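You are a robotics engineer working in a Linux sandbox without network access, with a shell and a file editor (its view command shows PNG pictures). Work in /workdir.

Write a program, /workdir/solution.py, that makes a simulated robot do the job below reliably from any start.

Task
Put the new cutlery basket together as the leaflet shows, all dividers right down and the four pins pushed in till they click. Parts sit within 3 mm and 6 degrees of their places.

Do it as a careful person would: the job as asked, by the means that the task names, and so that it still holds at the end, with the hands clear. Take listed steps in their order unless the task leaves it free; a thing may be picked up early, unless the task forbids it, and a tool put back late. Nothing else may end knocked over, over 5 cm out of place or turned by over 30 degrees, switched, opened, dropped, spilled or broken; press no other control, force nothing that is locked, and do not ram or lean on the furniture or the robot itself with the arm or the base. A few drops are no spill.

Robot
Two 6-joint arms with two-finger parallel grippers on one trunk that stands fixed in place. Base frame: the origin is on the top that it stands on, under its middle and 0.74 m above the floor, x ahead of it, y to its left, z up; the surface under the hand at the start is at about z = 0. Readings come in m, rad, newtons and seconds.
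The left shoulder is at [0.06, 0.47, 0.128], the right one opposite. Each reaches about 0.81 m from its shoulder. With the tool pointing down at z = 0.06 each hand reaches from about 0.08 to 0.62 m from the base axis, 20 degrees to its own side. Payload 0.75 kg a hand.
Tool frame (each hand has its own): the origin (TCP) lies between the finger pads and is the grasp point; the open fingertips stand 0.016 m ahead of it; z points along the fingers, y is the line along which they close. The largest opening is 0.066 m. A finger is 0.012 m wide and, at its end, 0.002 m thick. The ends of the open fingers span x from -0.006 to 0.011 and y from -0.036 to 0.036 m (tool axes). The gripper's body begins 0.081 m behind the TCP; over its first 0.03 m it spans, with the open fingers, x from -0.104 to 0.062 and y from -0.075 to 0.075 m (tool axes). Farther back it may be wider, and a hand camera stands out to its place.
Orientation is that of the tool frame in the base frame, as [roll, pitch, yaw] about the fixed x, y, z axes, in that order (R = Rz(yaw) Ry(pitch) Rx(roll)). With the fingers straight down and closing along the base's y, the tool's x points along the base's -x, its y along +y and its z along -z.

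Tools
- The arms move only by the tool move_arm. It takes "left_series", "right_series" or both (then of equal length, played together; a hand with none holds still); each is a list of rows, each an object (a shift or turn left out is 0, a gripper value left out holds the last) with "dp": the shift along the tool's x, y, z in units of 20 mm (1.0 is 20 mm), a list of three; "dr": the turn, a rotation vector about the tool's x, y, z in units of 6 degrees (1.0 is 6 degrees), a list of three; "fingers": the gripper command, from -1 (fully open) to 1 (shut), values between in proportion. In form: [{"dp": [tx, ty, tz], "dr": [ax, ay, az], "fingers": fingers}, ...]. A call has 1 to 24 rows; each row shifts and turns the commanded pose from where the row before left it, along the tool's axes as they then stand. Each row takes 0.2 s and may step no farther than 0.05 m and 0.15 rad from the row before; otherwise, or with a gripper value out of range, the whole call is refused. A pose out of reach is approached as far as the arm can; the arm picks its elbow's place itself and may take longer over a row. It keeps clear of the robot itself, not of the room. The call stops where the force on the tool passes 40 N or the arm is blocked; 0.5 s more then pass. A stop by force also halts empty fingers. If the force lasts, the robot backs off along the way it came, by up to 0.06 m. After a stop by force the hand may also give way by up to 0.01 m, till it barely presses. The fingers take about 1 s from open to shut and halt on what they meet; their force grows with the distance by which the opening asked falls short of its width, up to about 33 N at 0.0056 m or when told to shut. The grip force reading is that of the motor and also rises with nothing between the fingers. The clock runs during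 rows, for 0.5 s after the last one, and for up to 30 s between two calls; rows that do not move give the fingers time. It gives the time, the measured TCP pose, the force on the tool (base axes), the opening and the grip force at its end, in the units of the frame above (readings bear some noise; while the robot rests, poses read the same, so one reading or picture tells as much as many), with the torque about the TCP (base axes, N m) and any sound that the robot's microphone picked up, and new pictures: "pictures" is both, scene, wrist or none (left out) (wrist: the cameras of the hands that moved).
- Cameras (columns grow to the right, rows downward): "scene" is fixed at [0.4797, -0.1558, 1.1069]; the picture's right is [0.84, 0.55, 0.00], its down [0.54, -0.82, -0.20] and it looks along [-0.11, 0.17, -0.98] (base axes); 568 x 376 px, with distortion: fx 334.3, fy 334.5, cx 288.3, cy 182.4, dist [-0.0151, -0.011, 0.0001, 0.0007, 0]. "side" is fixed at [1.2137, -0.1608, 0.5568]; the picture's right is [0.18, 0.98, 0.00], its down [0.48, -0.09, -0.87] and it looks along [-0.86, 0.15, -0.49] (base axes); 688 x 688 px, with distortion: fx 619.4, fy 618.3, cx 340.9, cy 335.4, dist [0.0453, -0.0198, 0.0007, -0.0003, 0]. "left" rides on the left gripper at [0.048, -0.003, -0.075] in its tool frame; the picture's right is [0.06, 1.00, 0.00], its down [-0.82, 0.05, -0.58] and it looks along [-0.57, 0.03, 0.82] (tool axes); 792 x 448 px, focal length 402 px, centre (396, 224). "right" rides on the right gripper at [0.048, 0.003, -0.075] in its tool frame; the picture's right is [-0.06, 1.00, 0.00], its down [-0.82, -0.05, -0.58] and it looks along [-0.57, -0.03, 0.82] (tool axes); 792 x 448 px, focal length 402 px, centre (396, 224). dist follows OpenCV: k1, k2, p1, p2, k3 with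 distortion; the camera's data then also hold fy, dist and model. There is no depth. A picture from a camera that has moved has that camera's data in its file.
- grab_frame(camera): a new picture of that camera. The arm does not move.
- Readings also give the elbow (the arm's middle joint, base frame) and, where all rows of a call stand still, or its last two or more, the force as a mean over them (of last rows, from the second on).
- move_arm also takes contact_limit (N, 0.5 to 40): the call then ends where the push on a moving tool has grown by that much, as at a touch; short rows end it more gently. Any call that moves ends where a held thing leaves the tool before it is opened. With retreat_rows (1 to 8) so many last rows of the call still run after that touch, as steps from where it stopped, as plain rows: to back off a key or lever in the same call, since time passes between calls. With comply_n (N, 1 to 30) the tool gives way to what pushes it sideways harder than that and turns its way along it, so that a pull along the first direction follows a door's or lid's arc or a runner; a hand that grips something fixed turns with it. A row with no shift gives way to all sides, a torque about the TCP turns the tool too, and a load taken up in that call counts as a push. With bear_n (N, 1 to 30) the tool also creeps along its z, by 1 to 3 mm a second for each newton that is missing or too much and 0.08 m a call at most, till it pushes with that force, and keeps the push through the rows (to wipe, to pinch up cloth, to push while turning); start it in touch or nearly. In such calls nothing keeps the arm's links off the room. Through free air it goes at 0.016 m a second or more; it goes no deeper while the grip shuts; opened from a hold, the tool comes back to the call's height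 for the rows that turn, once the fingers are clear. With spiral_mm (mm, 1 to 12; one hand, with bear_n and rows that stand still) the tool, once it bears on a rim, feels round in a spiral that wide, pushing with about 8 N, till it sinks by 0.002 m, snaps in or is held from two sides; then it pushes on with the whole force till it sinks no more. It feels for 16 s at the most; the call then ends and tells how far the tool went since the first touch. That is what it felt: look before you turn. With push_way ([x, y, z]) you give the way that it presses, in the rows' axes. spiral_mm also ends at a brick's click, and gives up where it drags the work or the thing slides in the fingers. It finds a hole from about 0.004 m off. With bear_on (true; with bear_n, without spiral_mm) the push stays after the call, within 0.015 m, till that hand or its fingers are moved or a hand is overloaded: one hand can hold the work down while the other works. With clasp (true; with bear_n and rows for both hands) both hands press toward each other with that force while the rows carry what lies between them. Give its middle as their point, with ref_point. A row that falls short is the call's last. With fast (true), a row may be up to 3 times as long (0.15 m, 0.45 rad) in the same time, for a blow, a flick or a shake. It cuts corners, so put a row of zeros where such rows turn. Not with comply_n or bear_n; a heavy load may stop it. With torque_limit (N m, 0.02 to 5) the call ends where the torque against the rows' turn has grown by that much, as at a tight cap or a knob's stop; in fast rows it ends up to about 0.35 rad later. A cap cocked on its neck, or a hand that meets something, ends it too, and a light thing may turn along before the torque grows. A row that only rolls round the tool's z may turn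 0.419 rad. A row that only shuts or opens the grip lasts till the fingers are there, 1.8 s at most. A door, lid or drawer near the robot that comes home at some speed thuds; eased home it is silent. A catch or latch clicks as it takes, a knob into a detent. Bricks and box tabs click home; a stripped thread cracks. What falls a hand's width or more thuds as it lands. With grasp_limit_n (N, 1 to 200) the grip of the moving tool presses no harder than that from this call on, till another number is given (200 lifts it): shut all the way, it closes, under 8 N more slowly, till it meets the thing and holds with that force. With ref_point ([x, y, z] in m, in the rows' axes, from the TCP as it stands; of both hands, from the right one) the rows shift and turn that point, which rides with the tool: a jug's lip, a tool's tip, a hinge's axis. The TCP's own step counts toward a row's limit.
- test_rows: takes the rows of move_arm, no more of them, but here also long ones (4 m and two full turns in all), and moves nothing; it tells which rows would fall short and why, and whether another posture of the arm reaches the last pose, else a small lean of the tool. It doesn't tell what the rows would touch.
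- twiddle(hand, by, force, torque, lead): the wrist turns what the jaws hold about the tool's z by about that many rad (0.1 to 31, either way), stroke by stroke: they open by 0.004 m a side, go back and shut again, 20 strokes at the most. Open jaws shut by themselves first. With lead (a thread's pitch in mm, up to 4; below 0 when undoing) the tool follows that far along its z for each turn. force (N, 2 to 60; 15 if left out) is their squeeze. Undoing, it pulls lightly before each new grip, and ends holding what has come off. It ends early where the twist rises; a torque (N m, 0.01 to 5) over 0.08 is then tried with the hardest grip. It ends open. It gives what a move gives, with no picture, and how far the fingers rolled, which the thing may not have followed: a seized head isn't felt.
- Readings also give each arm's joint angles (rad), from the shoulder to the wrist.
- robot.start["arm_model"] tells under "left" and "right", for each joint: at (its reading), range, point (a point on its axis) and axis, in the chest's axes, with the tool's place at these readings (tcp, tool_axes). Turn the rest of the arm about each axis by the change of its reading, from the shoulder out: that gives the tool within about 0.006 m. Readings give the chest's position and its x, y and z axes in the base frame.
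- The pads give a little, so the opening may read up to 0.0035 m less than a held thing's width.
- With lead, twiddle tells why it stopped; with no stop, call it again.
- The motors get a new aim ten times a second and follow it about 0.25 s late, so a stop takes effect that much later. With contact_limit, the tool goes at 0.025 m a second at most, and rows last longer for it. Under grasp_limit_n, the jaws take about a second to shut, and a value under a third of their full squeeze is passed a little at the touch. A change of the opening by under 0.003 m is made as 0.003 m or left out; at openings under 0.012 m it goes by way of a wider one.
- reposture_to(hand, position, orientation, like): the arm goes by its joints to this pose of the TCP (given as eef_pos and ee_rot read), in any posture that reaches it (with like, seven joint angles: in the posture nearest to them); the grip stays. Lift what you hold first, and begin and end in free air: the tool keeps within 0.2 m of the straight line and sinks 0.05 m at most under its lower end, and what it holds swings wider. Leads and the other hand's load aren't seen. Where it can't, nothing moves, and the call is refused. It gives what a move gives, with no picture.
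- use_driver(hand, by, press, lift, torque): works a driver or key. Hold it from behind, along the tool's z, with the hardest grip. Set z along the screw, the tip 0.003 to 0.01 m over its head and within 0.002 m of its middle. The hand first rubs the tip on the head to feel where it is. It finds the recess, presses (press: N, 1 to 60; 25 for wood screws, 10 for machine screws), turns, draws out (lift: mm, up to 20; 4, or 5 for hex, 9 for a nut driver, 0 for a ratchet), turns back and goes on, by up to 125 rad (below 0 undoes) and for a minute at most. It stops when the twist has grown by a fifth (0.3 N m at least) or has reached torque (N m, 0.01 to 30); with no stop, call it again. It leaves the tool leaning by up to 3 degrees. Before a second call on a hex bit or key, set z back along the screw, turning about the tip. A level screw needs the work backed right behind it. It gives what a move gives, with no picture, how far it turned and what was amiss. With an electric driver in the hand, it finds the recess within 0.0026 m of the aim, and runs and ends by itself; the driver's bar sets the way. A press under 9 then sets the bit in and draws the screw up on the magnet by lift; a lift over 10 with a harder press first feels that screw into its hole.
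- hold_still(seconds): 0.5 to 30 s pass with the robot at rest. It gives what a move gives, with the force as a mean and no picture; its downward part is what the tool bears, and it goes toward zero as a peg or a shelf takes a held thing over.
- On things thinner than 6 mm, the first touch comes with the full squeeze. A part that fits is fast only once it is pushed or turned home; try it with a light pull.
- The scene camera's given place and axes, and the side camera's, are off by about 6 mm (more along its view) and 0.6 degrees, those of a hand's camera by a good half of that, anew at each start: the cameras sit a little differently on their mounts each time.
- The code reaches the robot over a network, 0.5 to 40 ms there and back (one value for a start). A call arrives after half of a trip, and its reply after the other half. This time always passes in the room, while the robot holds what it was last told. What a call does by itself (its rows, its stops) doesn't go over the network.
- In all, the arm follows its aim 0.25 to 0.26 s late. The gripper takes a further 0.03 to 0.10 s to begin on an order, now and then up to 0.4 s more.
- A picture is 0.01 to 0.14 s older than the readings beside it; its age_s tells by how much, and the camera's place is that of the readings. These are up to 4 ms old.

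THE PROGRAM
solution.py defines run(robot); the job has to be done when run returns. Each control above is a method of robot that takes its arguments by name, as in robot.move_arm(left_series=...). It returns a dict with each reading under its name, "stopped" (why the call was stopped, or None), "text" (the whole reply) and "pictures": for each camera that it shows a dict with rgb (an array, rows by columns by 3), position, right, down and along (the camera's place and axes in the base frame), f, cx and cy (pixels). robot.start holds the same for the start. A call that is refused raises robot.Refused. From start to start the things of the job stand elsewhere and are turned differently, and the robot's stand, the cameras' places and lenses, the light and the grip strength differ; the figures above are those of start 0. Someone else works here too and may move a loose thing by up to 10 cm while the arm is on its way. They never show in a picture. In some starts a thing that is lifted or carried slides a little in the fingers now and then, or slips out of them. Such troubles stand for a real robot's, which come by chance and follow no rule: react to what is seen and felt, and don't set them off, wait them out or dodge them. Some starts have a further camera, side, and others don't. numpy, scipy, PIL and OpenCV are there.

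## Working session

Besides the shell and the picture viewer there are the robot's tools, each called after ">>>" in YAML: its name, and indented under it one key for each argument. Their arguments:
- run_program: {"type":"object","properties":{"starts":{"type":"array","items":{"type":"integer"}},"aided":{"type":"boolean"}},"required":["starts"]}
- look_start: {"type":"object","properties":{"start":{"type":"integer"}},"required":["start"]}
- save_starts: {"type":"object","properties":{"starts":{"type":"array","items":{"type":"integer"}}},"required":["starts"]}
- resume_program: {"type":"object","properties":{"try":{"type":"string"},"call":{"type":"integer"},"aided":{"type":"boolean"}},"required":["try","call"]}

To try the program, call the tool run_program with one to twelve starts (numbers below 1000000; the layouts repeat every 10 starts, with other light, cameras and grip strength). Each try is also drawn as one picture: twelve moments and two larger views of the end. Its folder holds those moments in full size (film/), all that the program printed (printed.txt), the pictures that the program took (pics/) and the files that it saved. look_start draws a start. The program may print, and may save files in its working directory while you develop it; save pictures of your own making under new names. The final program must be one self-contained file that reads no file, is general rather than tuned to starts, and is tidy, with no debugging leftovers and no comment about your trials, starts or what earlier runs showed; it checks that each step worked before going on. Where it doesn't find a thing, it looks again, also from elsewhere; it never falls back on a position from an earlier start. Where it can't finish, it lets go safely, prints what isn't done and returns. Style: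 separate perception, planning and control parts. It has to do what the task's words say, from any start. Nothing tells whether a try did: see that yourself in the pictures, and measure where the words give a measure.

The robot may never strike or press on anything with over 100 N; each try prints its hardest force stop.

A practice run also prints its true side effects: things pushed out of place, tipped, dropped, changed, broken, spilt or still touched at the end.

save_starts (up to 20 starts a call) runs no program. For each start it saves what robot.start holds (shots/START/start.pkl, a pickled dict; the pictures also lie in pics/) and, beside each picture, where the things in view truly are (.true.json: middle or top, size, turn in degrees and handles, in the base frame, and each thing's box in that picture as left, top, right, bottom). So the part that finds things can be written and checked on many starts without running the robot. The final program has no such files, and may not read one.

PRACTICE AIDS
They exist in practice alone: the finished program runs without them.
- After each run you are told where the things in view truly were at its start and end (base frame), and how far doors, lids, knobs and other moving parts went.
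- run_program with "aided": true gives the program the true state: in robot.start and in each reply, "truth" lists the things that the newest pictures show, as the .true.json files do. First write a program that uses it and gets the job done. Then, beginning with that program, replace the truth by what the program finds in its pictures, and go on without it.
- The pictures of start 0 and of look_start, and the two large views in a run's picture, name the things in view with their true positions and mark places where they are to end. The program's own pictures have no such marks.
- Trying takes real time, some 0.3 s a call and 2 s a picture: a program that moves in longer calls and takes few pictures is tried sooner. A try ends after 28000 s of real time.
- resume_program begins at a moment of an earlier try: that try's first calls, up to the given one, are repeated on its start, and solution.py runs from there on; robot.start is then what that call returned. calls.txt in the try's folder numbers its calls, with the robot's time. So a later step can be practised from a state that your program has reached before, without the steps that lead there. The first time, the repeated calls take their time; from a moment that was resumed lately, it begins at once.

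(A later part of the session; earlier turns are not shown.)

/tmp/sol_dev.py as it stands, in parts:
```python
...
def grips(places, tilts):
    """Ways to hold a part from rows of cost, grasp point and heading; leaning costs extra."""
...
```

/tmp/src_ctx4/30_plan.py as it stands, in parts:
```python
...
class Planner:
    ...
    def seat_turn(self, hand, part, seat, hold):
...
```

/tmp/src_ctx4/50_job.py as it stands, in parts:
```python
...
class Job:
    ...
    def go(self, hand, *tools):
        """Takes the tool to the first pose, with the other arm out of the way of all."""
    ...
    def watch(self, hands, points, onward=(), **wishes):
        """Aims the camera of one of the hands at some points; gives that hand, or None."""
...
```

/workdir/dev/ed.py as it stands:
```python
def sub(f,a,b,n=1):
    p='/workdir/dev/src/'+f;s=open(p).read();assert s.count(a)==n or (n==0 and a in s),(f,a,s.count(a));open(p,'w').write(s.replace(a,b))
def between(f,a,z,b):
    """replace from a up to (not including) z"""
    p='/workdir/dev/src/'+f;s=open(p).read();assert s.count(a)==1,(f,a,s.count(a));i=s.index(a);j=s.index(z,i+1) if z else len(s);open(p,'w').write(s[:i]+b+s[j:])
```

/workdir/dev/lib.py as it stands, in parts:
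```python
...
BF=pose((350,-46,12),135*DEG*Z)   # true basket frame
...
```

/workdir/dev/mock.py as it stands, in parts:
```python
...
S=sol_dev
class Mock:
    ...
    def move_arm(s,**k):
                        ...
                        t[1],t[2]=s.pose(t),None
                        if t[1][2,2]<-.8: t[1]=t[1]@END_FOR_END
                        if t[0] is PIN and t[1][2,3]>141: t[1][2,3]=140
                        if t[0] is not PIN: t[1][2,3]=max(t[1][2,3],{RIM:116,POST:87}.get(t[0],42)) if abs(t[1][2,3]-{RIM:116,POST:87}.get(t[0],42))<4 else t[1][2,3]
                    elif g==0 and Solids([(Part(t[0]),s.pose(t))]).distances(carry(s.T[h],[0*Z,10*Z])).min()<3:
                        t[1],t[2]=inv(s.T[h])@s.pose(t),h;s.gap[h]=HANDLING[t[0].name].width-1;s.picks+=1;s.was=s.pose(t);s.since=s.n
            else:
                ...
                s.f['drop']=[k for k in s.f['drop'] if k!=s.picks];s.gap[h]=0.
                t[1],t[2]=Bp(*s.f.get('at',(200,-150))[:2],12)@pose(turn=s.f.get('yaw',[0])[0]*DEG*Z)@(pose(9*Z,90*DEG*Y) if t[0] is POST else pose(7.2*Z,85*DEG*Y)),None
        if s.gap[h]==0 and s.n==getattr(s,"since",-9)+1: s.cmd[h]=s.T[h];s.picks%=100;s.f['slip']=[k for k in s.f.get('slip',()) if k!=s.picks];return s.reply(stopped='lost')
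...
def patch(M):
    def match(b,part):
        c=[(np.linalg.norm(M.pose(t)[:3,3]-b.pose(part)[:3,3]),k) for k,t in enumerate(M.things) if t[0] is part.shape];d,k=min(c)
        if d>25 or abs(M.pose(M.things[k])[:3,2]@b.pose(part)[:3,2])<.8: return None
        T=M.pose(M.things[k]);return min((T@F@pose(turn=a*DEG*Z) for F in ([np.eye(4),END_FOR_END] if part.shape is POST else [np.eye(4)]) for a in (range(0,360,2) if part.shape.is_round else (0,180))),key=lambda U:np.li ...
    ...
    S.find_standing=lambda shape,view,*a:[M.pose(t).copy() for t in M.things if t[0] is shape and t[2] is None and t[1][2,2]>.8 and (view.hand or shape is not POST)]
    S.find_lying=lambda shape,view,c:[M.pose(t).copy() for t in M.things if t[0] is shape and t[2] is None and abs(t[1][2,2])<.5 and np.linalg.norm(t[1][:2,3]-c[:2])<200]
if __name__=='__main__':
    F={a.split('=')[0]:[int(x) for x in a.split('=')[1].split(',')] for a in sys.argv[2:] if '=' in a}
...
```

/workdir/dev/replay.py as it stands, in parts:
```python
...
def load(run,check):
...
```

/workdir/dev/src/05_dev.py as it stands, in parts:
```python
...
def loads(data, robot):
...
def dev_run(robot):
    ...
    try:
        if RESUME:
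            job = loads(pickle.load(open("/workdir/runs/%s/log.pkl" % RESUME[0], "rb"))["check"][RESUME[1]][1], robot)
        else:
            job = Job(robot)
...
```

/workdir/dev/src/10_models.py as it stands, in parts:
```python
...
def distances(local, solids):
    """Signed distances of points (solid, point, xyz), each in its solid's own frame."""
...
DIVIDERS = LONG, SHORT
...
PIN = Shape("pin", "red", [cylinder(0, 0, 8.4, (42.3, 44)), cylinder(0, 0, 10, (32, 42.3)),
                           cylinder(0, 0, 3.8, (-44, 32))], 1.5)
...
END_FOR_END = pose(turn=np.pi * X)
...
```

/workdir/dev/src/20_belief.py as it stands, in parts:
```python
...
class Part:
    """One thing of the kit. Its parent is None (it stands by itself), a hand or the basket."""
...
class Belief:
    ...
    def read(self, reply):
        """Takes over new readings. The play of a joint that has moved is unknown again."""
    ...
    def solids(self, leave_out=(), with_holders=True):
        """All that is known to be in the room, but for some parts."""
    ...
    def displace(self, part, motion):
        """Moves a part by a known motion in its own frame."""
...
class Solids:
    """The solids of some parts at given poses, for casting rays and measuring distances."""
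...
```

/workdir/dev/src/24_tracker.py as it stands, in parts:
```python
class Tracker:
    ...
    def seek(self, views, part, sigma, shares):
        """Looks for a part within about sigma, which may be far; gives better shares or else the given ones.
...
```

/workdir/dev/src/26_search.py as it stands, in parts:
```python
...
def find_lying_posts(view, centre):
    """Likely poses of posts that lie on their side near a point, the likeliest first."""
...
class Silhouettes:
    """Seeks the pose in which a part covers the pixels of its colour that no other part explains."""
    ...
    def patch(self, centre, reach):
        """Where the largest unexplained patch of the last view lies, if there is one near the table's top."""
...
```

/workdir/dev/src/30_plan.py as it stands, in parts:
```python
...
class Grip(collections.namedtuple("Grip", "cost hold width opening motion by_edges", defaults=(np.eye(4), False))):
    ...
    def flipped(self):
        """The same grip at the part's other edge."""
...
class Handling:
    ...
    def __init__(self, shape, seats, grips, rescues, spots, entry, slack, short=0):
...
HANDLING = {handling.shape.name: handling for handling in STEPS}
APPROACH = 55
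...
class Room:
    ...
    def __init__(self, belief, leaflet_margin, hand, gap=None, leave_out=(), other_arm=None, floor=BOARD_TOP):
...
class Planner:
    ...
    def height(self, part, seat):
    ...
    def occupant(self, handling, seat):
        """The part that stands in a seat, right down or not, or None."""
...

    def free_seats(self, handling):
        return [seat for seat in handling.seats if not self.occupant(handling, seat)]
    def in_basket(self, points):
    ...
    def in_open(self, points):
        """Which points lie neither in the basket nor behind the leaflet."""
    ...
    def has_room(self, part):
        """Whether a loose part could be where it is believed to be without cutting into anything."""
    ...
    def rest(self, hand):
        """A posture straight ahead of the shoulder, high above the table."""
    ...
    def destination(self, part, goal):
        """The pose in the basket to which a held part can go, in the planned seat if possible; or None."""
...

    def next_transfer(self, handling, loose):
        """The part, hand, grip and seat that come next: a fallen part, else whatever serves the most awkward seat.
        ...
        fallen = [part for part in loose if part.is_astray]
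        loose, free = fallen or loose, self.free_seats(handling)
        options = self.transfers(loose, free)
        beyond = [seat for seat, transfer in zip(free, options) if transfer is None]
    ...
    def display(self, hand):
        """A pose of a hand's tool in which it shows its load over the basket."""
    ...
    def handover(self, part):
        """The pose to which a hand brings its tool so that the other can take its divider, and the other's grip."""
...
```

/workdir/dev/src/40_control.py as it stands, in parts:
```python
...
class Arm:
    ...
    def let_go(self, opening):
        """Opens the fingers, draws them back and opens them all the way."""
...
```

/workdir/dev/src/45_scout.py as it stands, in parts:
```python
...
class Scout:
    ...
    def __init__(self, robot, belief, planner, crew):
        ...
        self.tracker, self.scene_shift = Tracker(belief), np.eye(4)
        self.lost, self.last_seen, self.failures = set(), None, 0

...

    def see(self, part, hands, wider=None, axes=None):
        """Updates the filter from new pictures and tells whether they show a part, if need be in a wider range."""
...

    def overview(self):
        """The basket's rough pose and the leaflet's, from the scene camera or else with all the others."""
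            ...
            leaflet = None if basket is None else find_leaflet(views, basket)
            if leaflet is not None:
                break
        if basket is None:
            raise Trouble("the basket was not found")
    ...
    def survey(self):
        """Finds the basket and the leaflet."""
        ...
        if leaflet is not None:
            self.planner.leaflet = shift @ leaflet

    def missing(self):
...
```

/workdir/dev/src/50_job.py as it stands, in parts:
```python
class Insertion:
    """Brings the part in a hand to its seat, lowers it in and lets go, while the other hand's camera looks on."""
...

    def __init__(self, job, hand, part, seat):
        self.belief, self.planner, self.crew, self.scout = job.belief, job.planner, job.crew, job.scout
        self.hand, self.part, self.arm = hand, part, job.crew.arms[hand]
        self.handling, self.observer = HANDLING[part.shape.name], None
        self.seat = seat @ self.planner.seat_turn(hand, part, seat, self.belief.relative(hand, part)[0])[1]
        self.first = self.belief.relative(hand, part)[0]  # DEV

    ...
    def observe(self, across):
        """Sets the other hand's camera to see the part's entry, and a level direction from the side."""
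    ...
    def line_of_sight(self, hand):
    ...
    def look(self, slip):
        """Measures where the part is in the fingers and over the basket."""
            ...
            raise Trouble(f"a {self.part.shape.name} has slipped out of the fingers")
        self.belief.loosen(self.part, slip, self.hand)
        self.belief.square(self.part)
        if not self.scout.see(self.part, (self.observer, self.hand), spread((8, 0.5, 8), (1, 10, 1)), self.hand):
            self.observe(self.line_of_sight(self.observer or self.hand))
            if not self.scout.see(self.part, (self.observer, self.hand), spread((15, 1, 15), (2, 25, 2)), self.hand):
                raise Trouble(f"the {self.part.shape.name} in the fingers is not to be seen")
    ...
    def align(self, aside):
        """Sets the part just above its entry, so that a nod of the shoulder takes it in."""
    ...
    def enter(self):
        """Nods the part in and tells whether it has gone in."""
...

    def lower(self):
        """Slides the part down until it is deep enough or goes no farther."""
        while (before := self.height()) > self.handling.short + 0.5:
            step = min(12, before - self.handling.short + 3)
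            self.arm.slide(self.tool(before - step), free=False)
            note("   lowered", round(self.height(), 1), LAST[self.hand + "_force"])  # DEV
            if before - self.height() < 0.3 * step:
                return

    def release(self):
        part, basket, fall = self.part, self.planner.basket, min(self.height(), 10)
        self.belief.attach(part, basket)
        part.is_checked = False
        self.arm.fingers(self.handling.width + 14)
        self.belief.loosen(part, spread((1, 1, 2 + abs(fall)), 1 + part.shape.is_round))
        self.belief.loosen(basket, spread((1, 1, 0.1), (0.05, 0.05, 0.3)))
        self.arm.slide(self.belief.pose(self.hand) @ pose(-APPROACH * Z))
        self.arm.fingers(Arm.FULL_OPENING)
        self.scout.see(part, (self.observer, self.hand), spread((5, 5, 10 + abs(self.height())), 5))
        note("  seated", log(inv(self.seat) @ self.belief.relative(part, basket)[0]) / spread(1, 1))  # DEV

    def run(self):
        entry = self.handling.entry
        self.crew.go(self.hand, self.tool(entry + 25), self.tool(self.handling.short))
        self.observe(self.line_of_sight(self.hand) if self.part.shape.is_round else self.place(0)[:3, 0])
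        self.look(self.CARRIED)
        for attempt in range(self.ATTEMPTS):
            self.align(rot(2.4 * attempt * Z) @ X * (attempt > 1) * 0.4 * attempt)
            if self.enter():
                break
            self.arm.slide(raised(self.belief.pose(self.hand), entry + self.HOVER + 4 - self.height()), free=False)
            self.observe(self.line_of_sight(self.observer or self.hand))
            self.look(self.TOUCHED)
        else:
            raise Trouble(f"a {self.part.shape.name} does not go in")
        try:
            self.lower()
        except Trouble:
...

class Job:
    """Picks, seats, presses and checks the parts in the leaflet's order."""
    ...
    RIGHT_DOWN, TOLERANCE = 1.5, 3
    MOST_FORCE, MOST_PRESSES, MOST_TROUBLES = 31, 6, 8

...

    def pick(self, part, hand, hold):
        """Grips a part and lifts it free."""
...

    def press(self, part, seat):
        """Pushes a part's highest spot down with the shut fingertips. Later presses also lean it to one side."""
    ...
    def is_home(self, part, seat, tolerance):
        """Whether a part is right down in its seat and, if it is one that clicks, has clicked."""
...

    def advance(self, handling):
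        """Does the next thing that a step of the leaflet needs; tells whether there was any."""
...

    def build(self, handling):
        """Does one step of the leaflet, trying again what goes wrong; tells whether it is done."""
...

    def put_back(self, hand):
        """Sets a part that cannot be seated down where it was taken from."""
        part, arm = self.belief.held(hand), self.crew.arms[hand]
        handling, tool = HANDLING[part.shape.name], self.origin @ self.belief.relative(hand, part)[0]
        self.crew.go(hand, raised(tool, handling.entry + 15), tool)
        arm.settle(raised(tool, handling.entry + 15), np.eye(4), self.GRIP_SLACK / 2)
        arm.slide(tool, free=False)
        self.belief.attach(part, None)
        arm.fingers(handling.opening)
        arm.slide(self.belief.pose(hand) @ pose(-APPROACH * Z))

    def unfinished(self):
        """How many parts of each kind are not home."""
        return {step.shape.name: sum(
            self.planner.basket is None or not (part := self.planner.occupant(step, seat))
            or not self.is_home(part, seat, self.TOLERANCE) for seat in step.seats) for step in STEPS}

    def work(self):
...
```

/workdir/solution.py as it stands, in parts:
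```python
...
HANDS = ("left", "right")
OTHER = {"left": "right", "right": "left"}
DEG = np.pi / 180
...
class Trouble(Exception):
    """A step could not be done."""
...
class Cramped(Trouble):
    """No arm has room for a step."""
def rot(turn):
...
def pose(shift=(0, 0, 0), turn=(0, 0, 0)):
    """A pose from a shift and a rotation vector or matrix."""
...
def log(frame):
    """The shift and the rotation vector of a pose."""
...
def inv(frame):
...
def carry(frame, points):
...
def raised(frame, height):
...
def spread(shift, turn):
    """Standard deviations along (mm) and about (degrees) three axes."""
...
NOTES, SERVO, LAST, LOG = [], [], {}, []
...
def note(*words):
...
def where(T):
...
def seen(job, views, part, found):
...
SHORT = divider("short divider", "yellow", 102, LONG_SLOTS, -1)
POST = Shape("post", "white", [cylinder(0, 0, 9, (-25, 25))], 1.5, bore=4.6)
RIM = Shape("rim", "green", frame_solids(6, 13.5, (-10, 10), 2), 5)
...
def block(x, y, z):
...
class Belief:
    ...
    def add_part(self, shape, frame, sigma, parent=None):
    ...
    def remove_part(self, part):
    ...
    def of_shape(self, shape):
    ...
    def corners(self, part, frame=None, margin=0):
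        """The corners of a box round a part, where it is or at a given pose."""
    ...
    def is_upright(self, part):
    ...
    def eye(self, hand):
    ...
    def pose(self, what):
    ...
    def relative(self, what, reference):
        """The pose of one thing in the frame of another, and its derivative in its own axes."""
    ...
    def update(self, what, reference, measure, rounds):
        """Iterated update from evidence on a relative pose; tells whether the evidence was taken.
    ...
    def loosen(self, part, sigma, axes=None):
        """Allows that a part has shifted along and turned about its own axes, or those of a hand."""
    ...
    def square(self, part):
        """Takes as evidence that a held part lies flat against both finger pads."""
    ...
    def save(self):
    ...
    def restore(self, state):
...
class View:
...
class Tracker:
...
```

```bash
cd /workdir/dev && cat > /tmp/e3.py <<'E'
import sys; sys.path.insert(0,'/workdir/dev')
from ed import *
f='45_scout.py'
between(f,'    def see(self','    def overview','''    def leeway(self, part):
        """How far a part may have moved unnoticed: in the fingers, by settling, or because someone shifted it."""
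        if part.is_astray or part.parent is self.planner.basket:
            return spread(12, 8)
        return spread((20, 0.5, 20), (1, 15, 1)) if part.parent else spread((45, 45, 0.5), (0.3, 0.3, 20))

    def see(self, part, hands, wider=None):
        """Updates the filter from new pictures and tells whether they show a part, if need be in a wider range."""
        basket, views = self.planner.basket, [self.view(hand) for hand in hands if hand]
        found = self.tracker.track(views, basket)
        if wider is not None and (part.is_astray or min(found[part], default=0) <= Tracker.SURE):
            found[part] = self.tracker.seek(views, part, wider, found[part])
        shares = [share for other in found if basket in (other, other.parent) for share in found[other]]
        basket.is_checked = max(shares, default=1) > 0.35
        part.is_checked = max(found[part], default=0) > Tracker.SEEN
        seen(self, views, part, found)  # DEV
        return part.is_checked

    def circle(self, points, hands=HANDS):
        """Aims a camera at some points from one place after another; gives the hand each time."""
        tried = []
        for distance, elevation in self.VIEWPOINTS:
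            if hand := self.crew.watch(hands, points, unlike=tried, distance=distance, elevation=elevation):
                tried.append(self.belief.eye(hand))
                yield hand

    def inspect(self, part):
        """Looks for a part from several places near where it should be; tells whether it is there."""
        hands = [hand for hand in HANDS if hand != part.parent]
        return any(self.see(part, [hand], self.leeway(part)) for hand in self.circle(self.belief.corners(part), hands))

    def confirm(self, part):
        """Makes sure where a part is, or gives it up as lost."""
        if not self.inspect(part):
            if part.parent not in HANDS:
                self.lose(part)
            raise Trouble(f"a {part.shape.name} is not where it was")

    def examine(self, part):
        """Shows a divider that was picked up after a fall to both cameras, to learn how and which way up it is held."""
        hand, grip = part.parent, part.grip
        self.crew.go(hand, self.planner.display(hand))
        self.belief.loosen(part, spread(3, 4))
        self.belief.square(part)
        self.confirm(part)
        self.see(part, HANDS, self.leeway(part))
        held = self.belief.relative(hand, part)[0]
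        part.grip = max(grip, grip.flipped(), key=lambda option: np.sum(option.hold[:3, :3] * held[:3, :3]))
        part.is_astray = False
        note("  examined", part.grip is grip, log(inv(part.grip.hold) @ held) / spread(1, 1))  # DEV

    def lose(self, part):
        """Forgets a part, to be sought from where it was last."""
        self.lost.add(part.shape)
        self.last_seen = self.belief.pose(part)[:3, 3]
        self.belief.remove_part(part)

''')
sub(f,'''        if leaflet is not None:
            self.planner.leaflet = leaflet
''','''        if leaflet is not None:
            self.belief.leaflet = leaflet
''')
sub(f,'self.planner.leaflet = shift @ leaflet','self.belief.leaflet = shift @ leaflet')
between(f,'    def free_seats(self','','''    def drop_seats(self, shape):
        """Where a lost part may have dropped into the basket, in the basket's frame."""
        handling = HANDLING[shape.name]
        return [raised(seat, 0.9 * handling.short) for seat in self.planner.free_seats(handling) if shape in self.lost]

    def guesses(self, shape, view, middle):
        """Rows of pose, sigma and parent for a missing part: in a seat, standing, or fallen over near a point."""
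        basket = self.planner.basket
        for seat in self.drop_seats(shape) if view.hand else []:
            yield seat, spread((1, 1, 5), 1.5), basket
        if shape is POST or shape not in self.lost:
            for frame in find_standing(shape, view, self.belief.pose(basket)[:3, 3], self.RANGE, 6):
                yield frame, spread((8, 8, 6 if shape is POST else 0.5), (0.3, 0.3, 2)), None
        if view.hand and shape is POST and shape in self.lost:
            for frame in find_lying_posts(view, middle):
                yield frame, spread(6, (10, 8, 1)), None

    def add_found(self, view, middle=None):
        """Adds the missing parts that a view shows. Distant and fallen ones remain to be checked."""
        for shape in self.missing():
            for part in self.belief.of_shape(shape):
                if part.is_checked:
                    view.hide(carry(inv(view.frame), self.belief.corners(part, margin=3 if view.hand else 12)))
            for guess in self.guesses(shape, view, middle):
                part = self.belief.add_part(shape, *guess)
                part.is_astray = not self.belief.is_upright(part)
                state, is_likely = self.belief.save(), part.parent or self.planner.has_room(part)
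                if is_likely and view.hand:
                    is_likely = (self.tracker.fit(view, part) or 0) > Tracker.SURE
                    is_likely = is_likely and (part.parent or self.planner.has_room(part))
                    part.is_checked = not part.is_astray
                if not is_likely:
                    self.belief.restore(state)
                    self.belief.remove_part(part)
                else:  # DEV
                    note(" add", shape.name, where(self.belief.pose(part)), part.is_checked, bool(part.parent))  # DEV
                if shape not in self.missing():
                    break
            view.mask_arms(self.belief)
        for shape in self.lost.intersection(self.missing()) - {POST}:
            self.trace(shape, view)

    def trace(self, shape, view):
        """Follows up a stray patch of a lost part's colour from several places, and adds the part however it lies."""
        basket, views, reach = self.planner.basket, [], 0.6 * shape.half.max()
        place = Silhouettes([view], shape, self.belief.solids()).patch(self.last_seen, self.RANGE)
        note(" patch", view.hand, place is not None and where(pose(place)))  # DEV
        for hand in [] if place is None else self.circle(place + rectangle(reach, reach, [0], 2)):
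            views.append(self.view(hand))
            self.tracker.track(views[-1:], basket)
            place = Silhouettes(views[-1:], shape, self.belief.solids()).patch(place, 3 * reach + 40)
            if place is None:
                return
            if len(views) < 3:
                continue
            part = self.belief.add_part(shape, pose(place), np.zeros(6))
            part.is_astray = part.is_checked = True
            sigma = spread((reach / 2 + 10, reach / 2 + 10, 30), (20, 20, 180) if shape is RIM else (180, 15, 180))
            if self.tracker.seek(views, part, sigma, []):
                if self.planner.in_basket(self.belief.pose(part)[:3, 3]):
                    self.belief.attach(part, basket)
                note(" traced", where(self.belief.pose(part)), (inv(BF) @ self.belief.pose(part))[:3, 2] * 100)  # DEV
                return
            self.belief.remove_part(part)

    def find(self):
        """Looks for the missing parts: where the scene camera suggests them, then ever farther from the last loss."""
        basket, tried = self.planner.basket, collections.defaultdict(list)
        self.add_found(self.view("scene"))
        near = self.belief.pose(basket)[:3, 3] if self.last_seen is None else self.last_seen
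        line = np.arange(-self.RANGE, self.RANGE + 1, 40)
        unseen = carry(self.belief.pose(basket), block(line, line[np.abs(line) < 280], [40]))
        unseen = np.vstack([unseen[self.planner.in_open(unseen)]]
                           + [carry(self.belief.pose(basket) @ seat, shape.half[2] * Z)
                              for shape in self.missing() for seat in self.drop_seats(shape)])
        for _ in range(30):
            part = next((part for part in self.belief.parts if not part.is_checked and part is not basket), None)
            if part is not None:
                points = self.belief.corners(part)
            elif self.missing() and len(unseen):
                unseen = unseen[np.argsort(np.linalg.norm(unseen - near, axis=1))]
                close = np.linalg.norm(unseen - unseen[0], axis=1) < 70
                points, unseen = unseen[close], unseen[~close]
            else:
                break
            distance, elevation = self.VIEWPOINTS[(len(tried[part]) + self.failures) % len(self.VIEWPOINTS)]
            hand = self.crew.watch(HANDS, points, unlike=tried[part], distance=distance, elevation=elevation)
            if hand:
                view = self.view(hand)
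                self.tracker.track([view], basket)
                seen(self, [view], part or basket, LAST["found"])  # DEV
                self.add_found(view, points.mean(0))
                local = carry(inv(view.frame), unseen)
                unseen = unseen[~view.shows(local) | (local[:, 2] > 350)]
                for other in self.belief.parts:
                    if other.is_astray and not tried[other]:
                        tried[other].append(self.belief.eye(hand))
            if part is not None and not part.is_checked:
                tried[part].append(self.belief.eye(hand or HANDS[0]))
                if len(tried[part]) == 3:
                    self.belief.remove_part(part)
        if self.missing():
            self.failures += 1
            self.lost.update(self.missing())
''')
sub(f,'self.lost, self.last_seen, self.failures = set(), None, 0','self.lost, self.last_seen, self.failures = set(), None, 0')
sub(f,'''.patch(self.last_seen, self.RANGE)''','''.patch(self.belief.pose(basket)[:3, 3], self.RANGE + 100)''')
sub(f,'def circle(self, points','def orbit(self, points'); sub(f,'self.circle(','self.orbit(',2)

f='50_job.py'
sub(f,'''        self.handling, self.observer = HANDLING[part.shape.name], None
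        self.seat = seat @ self.planner.seat_turn(hand, part, seat, self.belief.relative(hand, part)[0])[1]
        self.first =''','''        self.handling, self.seat, self.observer = HANDLING[part.shape.name], seat, None
        self.first =''')
sub(f,'''    def __init__(self, job, hand, part, seat):''','''    def __init__(self, job, part, seat):''')
sub(f,'''self.hand, self.part, self.arm = hand, part, job.crew.arms[hand]''','''self.hand, self.part, self.arm = part.parent, part, job.crew.arms[part.parent]''')
sub(f,'self.belief.relative(hand, part)[0]  # DEV','self.belief.relative(self.hand, part)[0]  # DEV')
sub(f,'self.belief.loosen(self.part, slip, self.hand)','self.belief.loosen(self.part, slip)')
sub(f,'spread((8, 0.5, 8), (1, 10, 1)), self.hand)','self.scout.leeway(self.part))')
sub(f,'spread((15, 1, 15), (2, 25, 2)), self.hand)','1.5 * self.scout.leeway(self.part))')
between(f,'    def lower(self)','class Job','''    def lower(self):
        """Slides the part down until it is deep enough or goes no farther; tells whether it may be let go."""
        with contextlib.suppress(Trouble):
            while (before := self.height()) > self.handling.short + 0.5:
                step = min(12, before - self.handling.short + 3)
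                self.arm.slide(self.tool(before - step), free=False)
                note("   lowered", round(self.height(), 1), LAST[self.hand + "_force"])  # DEV
                if before - self.height() < 0.3 * step:
                    break
        return self.height() < (self.handling.entry - 4 if self.handling.short else 12)

    def release(self):
        part, basket, fall = self.part, self.planner.basket, min(self.height(), 10)
        self.belief.attach(part, basket)
        part.is_checked = False
        self.belief.loosen(part, spread((1, 1, 2 + abs(fall)), 1 + part.shape.is_round))
        self.belief.loosen(basket, spread((1, 1, 0.1), (0.05, 0.05, 0.3)))
        self.arm.let_go(part.grip.width + 14)
        self.scout.see(part, (self.observer, self.hand), spread((5, 5, 10 + abs(self.height())), 5))
        note("  seated", log(inv(self.seat) @ self.belief.relative(part, basket)[0]) / spread(1, 1))  # DEV

    def run(self):
        entry = self.handling.entry
        self.crew.go(self.hand, self.tool(entry + 25), self.tool(self.handling.short))
        self.observe(self.line_of_sight(self.hand) if self.part.shape.is_round else self.place(0)[:3, 0])
        self.look(self.CARRIED)
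        for attempt in range(self.ATTEMPTS):
            self.align(rot(2.4 * attempt * Z) @ X * (attempt > 1) * 0.4 * attempt)
            if self.enter() and self.lower():
                return self.release()
            self.arm.slide(raised(self.belief.pose(self.hand), entry + self.HOVER + 4 - self.height()), free=False)
            self.observe(self.line_of_sight(self.observer or self.hand))
            self.look(self.TOUCHED)
        raise Trouble(f"a {self.part.shape.name} does not go in")


''')
between(f,'    def pick(self','    def press(self','''    def reach(self, part, hand, grip):
        """Brings the open fingers round a part; tells whether it was near enough to its place for that."""
        arm, lift = self.crew.arms[hand], self.planner.lift(part)

        def tool(back=0):
            return self.belief.pose(part) @ grip.tool @ pose(-back * Z)

        planned = tool(APPROACH)
        self.crew.go(hand, planned, tool(), raised(tool(), lift))
        arm.fingers(Arm.FULL_OPENING)
        if not self.scout.see(part, [hand], self.scout.leeway(part)):
            self.scout.confirm(part)
            self.crew.go(hand, planned, tool(), raised(tool(), lift))
        if np.linalg.norm(tool(APPROACH)[:3, 3] - planned[:3, 3]) > 20:
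            return False
        arm.fingers(grip.opening)
        if np.linalg.norm(arm.error(tool(APPROACH), np.eye(4), self.GRIP_SLACK)) > 5:
            arm.slide(tool(APPROACH))
        for back in (20, 0) if part.is_astray or part.parent in HANDS else (0,):
            arm.slide(tool(back))
            arm.settle(tool(back), np.eye(4), self.GRIP_SLACK, 4)
            self.scout.see(part, [hand])
            arm.settle(tool(back), np.eye(4), self.GRIP_SLACK, 5)
        if grip.by_edges:
            arm.slide(tool(-4), free=False)
        return True

    def pick(self, part, hand, grip):
        """Grips a part and lifts it free, or takes it over from the other hand."""
        arm, lift, holder = self.crew.arms[hand], self.planner.lift(part), part.parent
        self.planner.misses[hand, grip.width, grip.opening] += part.is_astray
        if not self.reach(part, hand, grip):
            return
        arm.fingers(0)
        note("  gripped", round(self.belief.gap[hand], 1), log(inv(grip.tool) @ self.belief.relative(hand, part)[0]) / spread(1, 1))  # DEV
        if not 0.5 * grip.width < self.belief.gap[hand] < 1.15 * grip.width + 3:
            part.is_checked = False
            arm.let_go(grip.opening)
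            raise Trouble(f"the fingers missed a {part.shape.name}")
        self.belief.empty_holders += self.belief.holders([part])
        self.belief.displace(part, grip.motion)
        self.origin, part.is_checked, part.grip, part.presses = self.belief.pose(part), True, grip, 0
        self.belief.attach(part, hand)
        self.belief.loosen(part, spread((0.7, 2, 0.7), (2, 1, 2)))
        self.belief.square(part)
        if holder in HANDS:
            self.crew.arms[holder].let_go(min(self.belief.gap[holder] + 22, Arm.FULL_OPENING))
            self.crew.rest(holder)
        else:
            arm.slide(raised(self.belief.pose(hand), lift), free=False)

    def deliver(self, part):
        """Seats a held part. A divider that cannot go in as it is held is passed to the other hand."""
        if part.is_astray and part.shape in DIVIDERS:
            self.scout.examine(part)
        part.is_astray = False
        seat = self.planner.destination(part, self.goal)
        if seat is not None:
            Insertion(self, part, seat).run()
        elif part.shape in DIVIDERS:
            tool, grip = self.planner.handover(part)
            self.crew.go(part.parent, tool)
            self.belief.loosen(part, spread(1, 2))
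            self.belief.square(part)
            self.pick(part, OTHER[part.parent], grip)
        else:
            raise Cramped(f"a {part.shape.name} cannot be seated as it is held")

''')
between(f,'    def advance(self','    def build(self','''    def drive_home(self, part, seat):
        """Presses a part that is not home. One that stays up for good is left if it clicks, else taken out again."""
        if part.presses < (self.MOST_PRESSES if HANDLING[part.shape.name].short else self.MOST_PRESSES // 2):
            return self.press(part, seat)
        _, hand, grip, self.goal = self.planner.next_transfer([part], [seat])
        self.pick(part, hand, grip)

    def advance(self, handling):
        """Does the next thing that a step of the leaflet needs; tells whether there was any."""
        basket, parts = self.planner.basket, self.belief.of_shape(handling.shape)
        if basket is None or not (basket.is_checked or self.scout.inspect(basket)):
            self.scout.survey()
            return True
        for part in parts:
            if part.parent in HANDS:
                self.deliver(part)
                return True
        for part in parts:
            if not part.is_checked:
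                self.scout.confirm(part)
        occupants = [self.planner.occupant(handling, seat) for seat in handling.seats]
        for part, seat in zip(occupants, handling.seats):
            if part and not self.is_home(part, seat, self.TOLERANCE if part.presses else self.RIGHT_DOWN):
                if part.presses < (self.PIN_PRESSES if handling.short else self.PRESSES):
                    self.press(part, seat)
                    return True
                if not handling.short:
                    self.fetch([part], [seat])
                    return True
        if all(occupants):
            return False
        if len(parts) < len(handling.seats):
            self.scout.find()
            if len(self.belief.of_shape(handling.shape)) > len(parts):
                return True
        loose = [part for part in self.belief.of_shape(handling.shape) if part not in occupants]
        if not loose:
            raise Trouble(f"a {handling.shape.name} was not found")
        self.fetch(loose, self.planner.free_seats(handling))
        return True

    def fetch(self, parts, seats):
        """Picks up one of some parts for one of some seats."""
        try:
            part, hand, grip, self.goal = self.planner.next_transfer(parts, seats)
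        except Cramped:
            for part in parts:
                part.is_checked = False
            raise
        note(part.shape.name, hand, where(self.belief.pose(part)), "->", self.goal[:2, 3], "tilt", round(np.arccos(-(self.belief.pose(part) @ grip.tool)[2, 2]) / DEG), part.is_astray and (round(grip.width), round(grip.opening), log(grip.hold) / spread(1, 1)))  # DEV
        self.pick(part, hand, grip)

    def recover(self):
        """Raises both hands clear of the work, and forgets a part that they have lost."""
        for hand, arm in self.crew.arms.items():
            with contextlib.suppress(Trouble):
                if self.belief.pose(hand)[2, 3] < 220 and not self.belief.held(OTHER[hand]):
                    arm.slide(raised(self.belief.pose(hand), 30), free=False)
            if (part := self.belief.held(hand)) and arm.is_empty():
                self.scout.lose(part)
        for hand, arm in self.crew.arms.items():
            with contextlib.suppress(Trouble):
                if not self.belief.held(hand):
                    self.crew.rest(hand)
                    arm.fingers(Arm.FULL_OPENING)

''')
between(f,'    def drive_home','    def advance','')
sub(f,'MOST_FORCE, MOST_PRESSES, MOST_TROUBLES = 31, 6, 8','MOST_FORCE, PRESSES, PIN_PRESSES, MOST_TROUBLES = 31, 3, 6, 10')
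between(f,'    def put_back(self','    def unfinished','''    def put_back(self, hand):
        """Sets a part that cannot be seated down: where it was taken from, else on what is below it."""
        part, arm = self.belief.held(hand), self.crew.arms[hand]
        with contextlib.suppress(Trouble):
            above = raised(self.origin @ self.belief.relative(hand, part)[0], HANDLING[part.shape.name].entry + 15)
            self.crew.go(hand, above)
            arm.settle(above, np.eye(4), self.GRIP_SLACK / 2)
        with contextlib.suppress(Trouble):
            start = self.belief.pose(hand)
            for depth in range(8, int(self.belief.corners(part)[:, 2].min()), 8):
                arm.slide(raised(start, -depth), free=False)
                if self.belief.pose(hand)[2, 3] > start[2, 3] - depth + 5:
                    break
        self.belief.attach(part, None)
        arm.let_go(part.grip.opening)

''')
f='30_plan.py'
sub(f,'''    def next_transfer(self, handling, loose):''','''    def next_transfer(self, loose, free):''')
sub(f,'''        loose, free = fallen or loose, self.free_seats(handling)
''','''        loose, handling = fallen or loose, HANDLING[loose[0].shape.name]
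''')
E
python3 /tmp/e3.py && python3 build.py && python3 -m pyflakes ../solution.py 2>&1 | head; cat lib.py | cut -c1-200 | head -40
```

```text
python3.13: No module named pyflakes
import sys,pickle,time,os;os.environ.setdefault("LOUD","1");sys.path.insert(0,'/workdir/dev')
import build
open('/tmp/sol_dev.py','w').write(build.source());sys.path.insert(0,'/tmp')
from sol_dev import *
import sol_dev
np.set_printoptions(precision=2,suppress=True,linewidth=180)
BF=pose((350,-46,12),135*DEG*Z)   # true basket frame
def Bp(x,y,z,yaw=0): return BF@pose((x,y,z-12),yaw*DEG*Z)
def toB(T): l=log(inv(BF)@T);return np.r_[l[:3]+[0,0,12],l[3:]/DEG]
def show(ims,cols=1,k=1,f='/tmp/m.png'):
    ims=[cv2.resize(np.clip(i,0,255).astype(np.uint8),None,fx=k,fy=k,interpolation=cv2.INTER_AREA if k<1 else cv2.INTER_CUBIC) for i in ims]
    H=max(i.shape[0] for i in ims);W=max(i.shape[1] for i in ims)
    out=np.zeros((H*((len(ims)+cols-1)//cols),W*cols,3),np.uint8)
    for n,i in enumerate(ims): out[n//cols*H:n//cols*H+i.shape[0],n%cols*W:n%cols*W+i.shape[1]]=i if i.ndim==3 else i[...,None]
    cv2.imwrite(f,out[...,::-1])
def overlay(tr,view,k=1,parts=None,gain=1.0):
    im=np.clip(view.rgb*gain,0,255).astype(np.uint8).copy()
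    e=cv2.morphologyEx(view.free,cv2.MORPH_GRADIENT,np.ones((2,2),np.uint8))>0;im[e]=(90,90,255)
    if k!=1: im=cv2.resize(im,None,fx=k,fy=k,interpolation=cv2.INTER_CUBIC)
    sc=tr.scene(view)
    for p in parts or tr.belief.parts:
        T=tr.belief.relative(p,(view.hand,'eye'))[0]
        pts,px,n,_=outline(view,p,T,sc)
        if not len(px): continue
        a=edge_clues(view,p,T,sc,np.zeros((6,6))).agreement(np.zeros(6),1.2).max(1)
        if p.shape is BASKET:
            h=open_holes(view,T,sc);c=hole_clues(view,T,sc)
            if len(c.slopes): px=np.vstack([px,view.pixels(carry(T,h))]);a=np.r_[a,c.agreement(np.zeros(6),1.2).max(1).reshape(2,-1).min(0)]
        for u,w in zip(px,a): cv2.circle(im,tuple((((u+.5)*k-.5)*8).astype(int)),8,(0,255,255) if w>.4 else (255,0,255),-1,cv2.LINE_AA,3)
    return im
def known(b,s=3):
    sg=[s,s,.3,.005,.005,.02]
    for x in (-190,-232,-274): b.add_part(LONG,Bp(x,-30,37,90),sg)
    for x in (-316,-358,-400): b.add_part(SHORT,Bp(x,-30,37,90),sg)
    for x,y in ((260,-78),(260,17),(336,-77),(336,18)): b.add_part(POST,Bp(x,y,37),sg)
    b.add_part(RIM,Bp(298,-30,22,90),sg)
    for x in (-90,-30,30,90): b.add_part(PIN,Bp(x,-165,56),[s,s,.5,.02,.02,.01])
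def section(v,o,a,b,ra,rb,k=8,step=5,gain=1.):
    # picture of plane o + s*a + t*b (B coords), with grid
    S,T=np.meshgrid(np.arange(ra[0],ra[1],1/k),np.arange(rb[1],rb[0],-1/k))
```

```bash
cd /workdir/dev && cat > /tmp/e4.py <<'E'
import sys; sys.path.insert(0,'/workdir/dev')
from ed import *
sub('45_scout.py','''        self.confirm(part)
        self.see(part, HANDS, self.leeway(part))
''','''        observer = self.crew.watch([OTHER[hand]], self.belief.corners(part), across=self.belief.pose(part)[:3, 0], distance=260)
        if not self.see(part, (observer, hand), self.leeway(part)):
            self.confirm(part)
''')
s=open('mock.py').read()
s=s.replace('''                    elif g==0 and Solids([(Part(t[0]),s.pose(t))]).distances(carry(s.T[h],[0*Z,10*Z])).min()<3:
                        t[1],t[2]=inv(s.T[h])@s.pose(t),h;s.gap[h]=HANDLING[t[0].name].width-1;s.picks+=1;s.was=s.pose(t);s.since=s.n''','''                    elif g==0 and Solids([(Part(t[0]),s.pose(t))]).distances(carry(s.T[h],block([-5,0,5],np.arange(-30,31,2)*(t[0] in DIVIDERS),[0,10,15]))).min()<3:
                        t[1],t[2]=inv(s.T[h])@s.pose(t),h;s.gap[h]=HANDLING[t[0].name].grips[0].width-1;s.picks+=1;s.was=s.pose(t);s.since=s.n
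                        if t[0] in DIVIDERS:
                            if abs(t[1][1,1])<.7: s.gap[h]=50*abs(t[1][1,2])
                            else:
                                R=Rotation.align_vectors([np.sign(t[1][1,1])*Y],[t[1][:3,1]])[0].as_matrix();t[1][:3,:3]=R@t[1][:3,:3];t[1][1,3]=0
                        break''')
s=s.replace("if t[1][2,2]<-.8: t[1]=t[1]@END_FOR_END","if t[1][2,2]<-.8 and t[0] is POST: t[1]=t[1]@END_FOR_END")
s=s.replace("(pose(9*Z,90*DEG*Y) if t[0] is POST else pose(7.2*Z,85*DEG*Y)),None","(pose(9*Z,90*DEG*Y) if t[0] is POST else pose(7.2*Z,85*DEG*Y) if t[0] is PIN else pose((s.f['at'][2]-12)*Z,s.f.get('roll',[90])[0]*DEG*X)),None")
s=s.replace("if d>25 or abs(M.pose(M.things[k])[:3,2]@b.pose(part)[:3,2])<.8: return None","dot=M.pose(M.things[k])[:3,2]@b.pose(part)[:3,2]\n        if d>25 or (abs(dot) if part.shape is POST else dot)<.8: return None")
i=s.index("    S.find_lying=");j=s.index("if __name__")
s=s[:i]+'''    S.find_lying_posts=lambda view,c:[M.pose(t).copy() for t in M.things if t[0] is POST and t[2] is None and abs(t[1][2,2])<.5 and np.linalg.norm(t[1][:2,3]-c[:2])<200]
    class Sil:
        def __init__(s,views,shape,others):
            s.c=[M.pose(t) for t in M.things if t[0] is shape];k=[m for m,o in zip(others.middles,others.owner) if others.owners[o].shape is shape]
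            s.c=[T for T in s.c if not k or cdist(carry(T,shape.solids[:1,:3]),k).min()>8]
        def patch(s,c,r): return next((T[:3,3]+5 for T in s.c if np.linalg.norm(T[:3,3]-c)<r),None)
        def search(s,start,axes,sigma,rng):
            c=[T@F for T in s.c for F in (np.eye(4),pose(turn=np.pi*Z)) if np.linalg.norm(T[:3,3]-start[:3,3])<2.5*sigma[:3].max()]
            return min(c,key=lambda T:np.linalg.norm(T-start),default=start)
    S.Silhouettes=Sil
'''+s[j:]
open('mock.py','w').write(s)
E
python3 /tmp/e4.py; ls ../shots | tr '\n' ' '; cat sum.py | cut -c1-200; (time LOUD= python3 mock.py 1) 2>&1 | tail -8
```

```text
0 1 10 13 14 15 16 18 2 3 4 6 7 8 9 """short summary of runs: python3 dev/sum.py 14 15"""
import sys,glob,re
for d in sorted(sum([glob.glob('/workdir/runs/%s*'%(n if '_' in n else '%03d_'%int(n))) for n in sys.argv[1:]],[])):
    L=open(d+'/notes.txt').read().split('\n');print('==',d[-16:])
    line=''
    for l in L:
        w=l.split(None,1)
        if len(w)<2: continue
        t=w[1]
        if re.match(r'(long|short|post|rim|pin).* (left|right) .*->',t):
            if line: print(line)
            m=re.match(r'(\w\w).* (l|r)(?:eft|ight) \((-?\d+),(-?\d+).*\[\s*(-?\d+)\S*\s+(-?\d+).*tilt (\d+)',t);line='%s %s %s %s,%s>%s,%s t%s '%((w[0],)+m.groups())
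        elif t.startswith('entered'): line+=' e'+t.split()[1]
        elif t.startswith('off'): line+='.'
        elif t.startswith('seated'): line+=' S'+re.sub(r'\s+',' ',t[7:])
        elif t.startswith('press '): line+=' P'+t[6]+t.split()[-1]
        elif t.startswith('push'): f=t.split()[1]
        elif t.startswith('pressed'): line+=' f'+f+' '+re.sub(r'\s+',' ',t[t.rindex('['):])
        elif 'TROUBLE' in t or ('!!' in t and 'snap' not in t) or 'Error' in t: line+='\n    '+w[0]+' '+t[:170]+'\n   '
    print(line)
The basket is put together; all four pins clicked.
516   move right 22 (-307,293,358|-21) 341

real	0m35.452s
user	0m35.269s
sys	0m0.312s
```

```bash
cd /workdir/dev && (time LOUD= python3 mock.py 1 drop=7 at=-245,-36,14 roll=90 yaw=80) 2>&1 | tail -8; grep -v "see \|move \|watch \|settle\|lowered\|CHECK\|off \|entered" ../runs/999_mock/notes.txt | sed -n '/TROUBLE/,/^[0-9]* post/p' | cut -c1-170 | head -40
```

```text
Trouble: the right arm was stopped: lost.
The basket is put together; all four pins clicked.
595   move right 22 (-307,293,358|-21) 404

real	1m38.425s
user	1m37.938s
sys	0m0.376s
199 TROUBLE the right arm was stopped: lost 
209  patch None (-245,-43,19|-135)
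216    seek short divider [ -5.    -5.    -5.   -86.94 -27.41  27.41] [] [9. 9.]
216    seek short divider [-5.   -5.   -5.   86.94 27.41 27.41] [] [1. 1.]
216  traced (-245,-36,14|-77) [ 98.48 -17.36  -0.  ]
216 short divider right (-245,-36,14|-77) -> [-66.5   0. ] tilt 0 (50, 66, array([-26.  , -17.  ,   0.  ,   0.  , 127.28, 127.28]))
219    seek short divider [ 0. -0.  0. -0. -0.  0.] [9.] [9.]
219    seek short divider [  -0.    0.   -0. -180.   -0.    0.] [9.] [1.]
226   gripped 50.0 [ 0.   -0.01  4.01  0.    0.    0.  ]
234    seek short divider [ 0. -0. -0.  0. -0.  0.] [9. 9.] [9. 9.]
234    seek short divider [  -0.   -0.   -0. -180.   -0.    0.] [9. 9.] [1. 1.]
234   examined True [ 0.01 -0.01  4.01  0.    0.    0.  ]
234   handover 15.0 (61,-11,134|62) [ 76.  -0. -19.   0. -10.  -0.]
247   gripped 3.0 [-0.05 -0.08  0.03  0.03 -0.01  0.  ]
253   handover 8.2 (73,87,279|5) [ -26.    0.   19.   -0. -170.   -0.]
266   gripped 3.0 [ 0.06  0.01 -0.    0.   -0.    0.01]
294   seated [ 0.02 -0.   -0.01 -0.   -0.   -0.04]
294 post right (260,17,37|0) -> [-135. -105.] tilt 30 False
```

```bash
cd /workdir/dev && cat > /tmp/e5.py <<'E'
import sys; sys.path.insert(0,'/workdir/dev')
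from ed import *
sub('05_dev.py','''        if RESUME:
            job = loads(pickle.load(open("/workdir/runs/%s/log.pkl" % RESUME[0], "rb"))["check"][RESUME[1]][1], robot)
''','''        if isinstance(RESUME, list):
            def miss(r):
                d = pickle.load(open("/workdir/runs/%s/log.pkl" % r[0], "rb")); s = d["log"][d["check"][r[1]][0] - 1][2]
                return sum(np.linalg.norm(np.subtract(s[h + "_eef_pos"], start[h + "_eef_pos"])) for h in HANDS) + abs(s["t"] - start["t"]) / 1e3
            globals()["RESUME"] = min(RESUME, key=miss)
        if RESUME:
            job = loads(pickle.load(open("/workdir/runs/%s/log.pkl" % RESUME[0], "rb"))["check"][RESUME[1]][1], robot)
            if not hasattr(job.belief, "leaflet"):
                job.belief.leaflet, job.belief.empty_holders, job.planner.misses = job.planner.leaflet, job.planner.empty_holders, collections.Counter()
                for p in job.belief.parts: p.is_astray, p.grip = False, None if p.hold is None else HANDLING[p.shape.name].grips[0]._replace(hold=p.hold)
''')
E
python3 /tmp/e5.py; for r in 103 104 105 106; do echo $r; grep "CHECKPOINT\|TROUBLE" ../runs/017_start$r/notes.txt | cut -c1-70 | awk '/TROUBLE/{n++} n<3' | tail -5 | tr '\n' ';'; echo; done
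cat > x_res.py <<'E'
RESUME=[("017_start103",78),("017_start104",219)]
STOP=lambda job,h: h.shape is POST or (h.shape is SHORT and RESUME[0].endswith("103"))
E
python3 build.py x_res.py && tail -3 ../solution.py
```

```text
103
78 CHECKPOINT 78 168s;90 CHECKPOINT 90 189s;195 CHECKPOINT 195 338s;215 TROUBLE the fingers missed a long divider ;221 CHECKPOINT 221 401s;
104
298 CHECKPOINT 298 572s;376 CHECKPOINT 376 733s;403 CHECKPOINT 403 788s;453 TROUBLE a short divider was not found ;462 CHECKPOINT 462 909s;
105
302 CHECKPOINT 302 569s;322 CHECKPOINT 322 605s;335 CHECKPOINT 335 636s;335 TROUBLE a short divider does not go right down ;341 CHECKPOINT 341 643s;
106
465 CHECKPOINT 465 832s;465 TROUBLE no arm can bring a rim to its place ;472 CHECKPOINT 472 844s;472 TROUBLE no arm can bring a rim to its place ;476 CHECKPOINT 476 847s;

RESUME=[("017_start103",78),("017_start104",219)]
STOP=lambda job,h: h.shape is POST or (h.shape is SHORT and RESUME[0].endswith("103"))
```

>>> resume_program:
  try: "017_start103"
  call: 78

```text
start 103: the program ran to its end; ended at 426 s after 174 calls; force stops 0; side effects: basket divider3 is still touched; picture: runs/018_start103/film.png
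truly, at the start (base frame, m): long divider middle [0.506, -0.159, 0.037], turned -135.0 degrees; long divider middle [0.535, -0.189, 0.037], turned -135.0 degrees; long divider middle [0.565, -0.219, 0.037], turned -135.0 degrees; short divider middle [0.595, -0.248, 0.037], turned -135.0 degrees; short divider middle [0.624, -0.278, 0.037], turned -135.0 degrees; short divider middle [0.654, -0.308, 0.037], turned -135.0 degrees; basket rim middle [0.161, 0.186, 0.022], turned -135.0 degrees; corner post middle [0.221, 0.193, 0.037], turned 135.0 degrees; corner post middle [0.154, 0.126, 0.037], turned 135.0 degrees; corner post middle [0.167, 0.246, 0.037], turned 135.0 degrees; corner post middle [0.409, 0.179, 0.025], turned -119.0 degrees; locking pin middle [0.53, 0.007, 0.056], turned 135.0 degrees; locking pin middle [0.488, 0.049, 0.056], turned 135.0 degrees; locking pin middle [0.445, 0.092, 0.056], turned 135.0 degrees; locking pin middle [0.403, 0.134, 0.056], turned 135.0 degrees; basket bottom middle [0.35, -0.046, 0.042], turned 135.0 degrees
truly, at the end (base frame, m): long divider middle [0.314, -0.082, 0.042], turned -45.0 degrees; long divider middle [0.351, -0.045, 0.042], turned -45.0 degrees; long divider middle [0.387, -0.008, 0.042], turned -45.0 degrees; short divider middle [0.593, -0.249, 0.091], turned -135.0 degrees; short divider middle [0.624, -0.278, 0.037], turned -135.0 degrees; short divider middle [0.654, -0.308, 0.037], turned -135.0 degrees; basket rim middle [0.161, 0.186, 0.022], turned -135.0 degrees; corner post middle [0.221, 0.193, 0.037], turned 135.0 degrees; corner post middle [0.154, 0.126, 0.037], turned 135.0 degrees; corner post middle [0.167, 0.246, 0.037], turned 135.0 degrees; corner post middle [0.409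, 0.179, 0.025], turned -119.0 degrees; locking pin middle [0.53, 0.007, 0.056], turned 135.0 degrees; locking pin middle [0.488, 0.049, 0.056], turned 135.0 degrees; locking pin middle [0.446, 0.092, 0.056], turned 135.0 degrees; locking pin middle [0.403, 0.134, 0.056], turned 135.0 degrees; cutlery basket leaflet middle [0.25, -0.298, 0.133], turned 139.0 degrees
174 stop 
174 calls 53 pictures 538 s
```

>>> resume_program:
  try: "017_start104"
  call: 219

```text
start 104: the program ran to its end; ended at 603 s after 146 calls; force stops 0; side effects: basket post1 is still touched; picture: runs/019_start104/film.png
truly, at the start (base frame, m): long divider middle [0.506, -0.159, 0.037], turned -135.0 degrees; long divider middle [0.535, -0.189, 0.037], turned -135.0 degrees; long divider middle [0.565, -0.219, 0.037], turned -135.0 degrees; short divider middle [0.595, -0.248, 0.037], turned -135.0 degrees; short divider middle [0.624, -0.278, 0.037], turned -135.0 degrees; short divider middle [0.654, -0.308, 0.037], turned -135.0 degrees; basket rim middle [0.161, 0.186, 0.022], turned -135.0 degrees; corner post middle [0.37, 0.187, 0.037], turned 105.0 degrees; corner post middle [0.154, 0.126, 0.037], turned 135.0 degrees; corner post middle [0.167, 0.246, 0.037], turned 135.0 degrees; corner post middle [0.1, 0.179, 0.037], turned 135.0 degrees; locking pin middle [0.53, 0.007, 0.056], turned 135.0 degrees; locking pin middle [0.488, 0.049, 0.056], turned 135.0 degrees; locking pin middle [0.445, 0.092, 0.056], turned 135.0 degrees; locking pin middle [0.403, 0.134, 0.056], turned 135.0 degrees; basket bottom middle [0.35, -0.046, 0.042], turned 135.0 degrees
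truly, at the end (base frame, m): long divider middle [0.386, -0.01, 0.042], turned -45.0 degrees; long divider middle [0.35, -0.046, 0.042], turned -45.0 degrees; long divider middle [0.313, -0.083, 0.042], turned -45.0 degrees; short divider middle [0.303, 0.001, 0.042], turned -135.0 degrees; short divider middle [0.397, -0.093, 0.042], turned -135.0 degrees; short divider middle [0.35, -0.046, 0.042], turned -135.0 degrees; basket rim middle [0.161, 0.186, 0.022], turned -135.0 degrees; corner post middle [0.37, 0.187, 0.037], turned 105.0 degrees; corner post middle [0.153, 0.125, 0.096], turned 135.0 degrees; corner post middle [0.167, 0.246, 0.037], turned 135.0 degrees; corner post middle [0.1, 0.179, 0.037], turned 135.0 degrees; locking pin middle [0.53, 0.007, 0.056], turned 135.0 degrees; locking pin middle [0.488, 0.049, 0.056], turned 135.0 degrees; locking pin middle [0.446, 0.092, 0.056], turned 135.0 degrees; locking pin middle [0.403, 0.134, 0.056], turned 135.0 degrees; basket bottom middle [0.349, -0.046, 0.042], turned 135.0 degrees
146 stop 
146 calls 42 pictures 755 s
```

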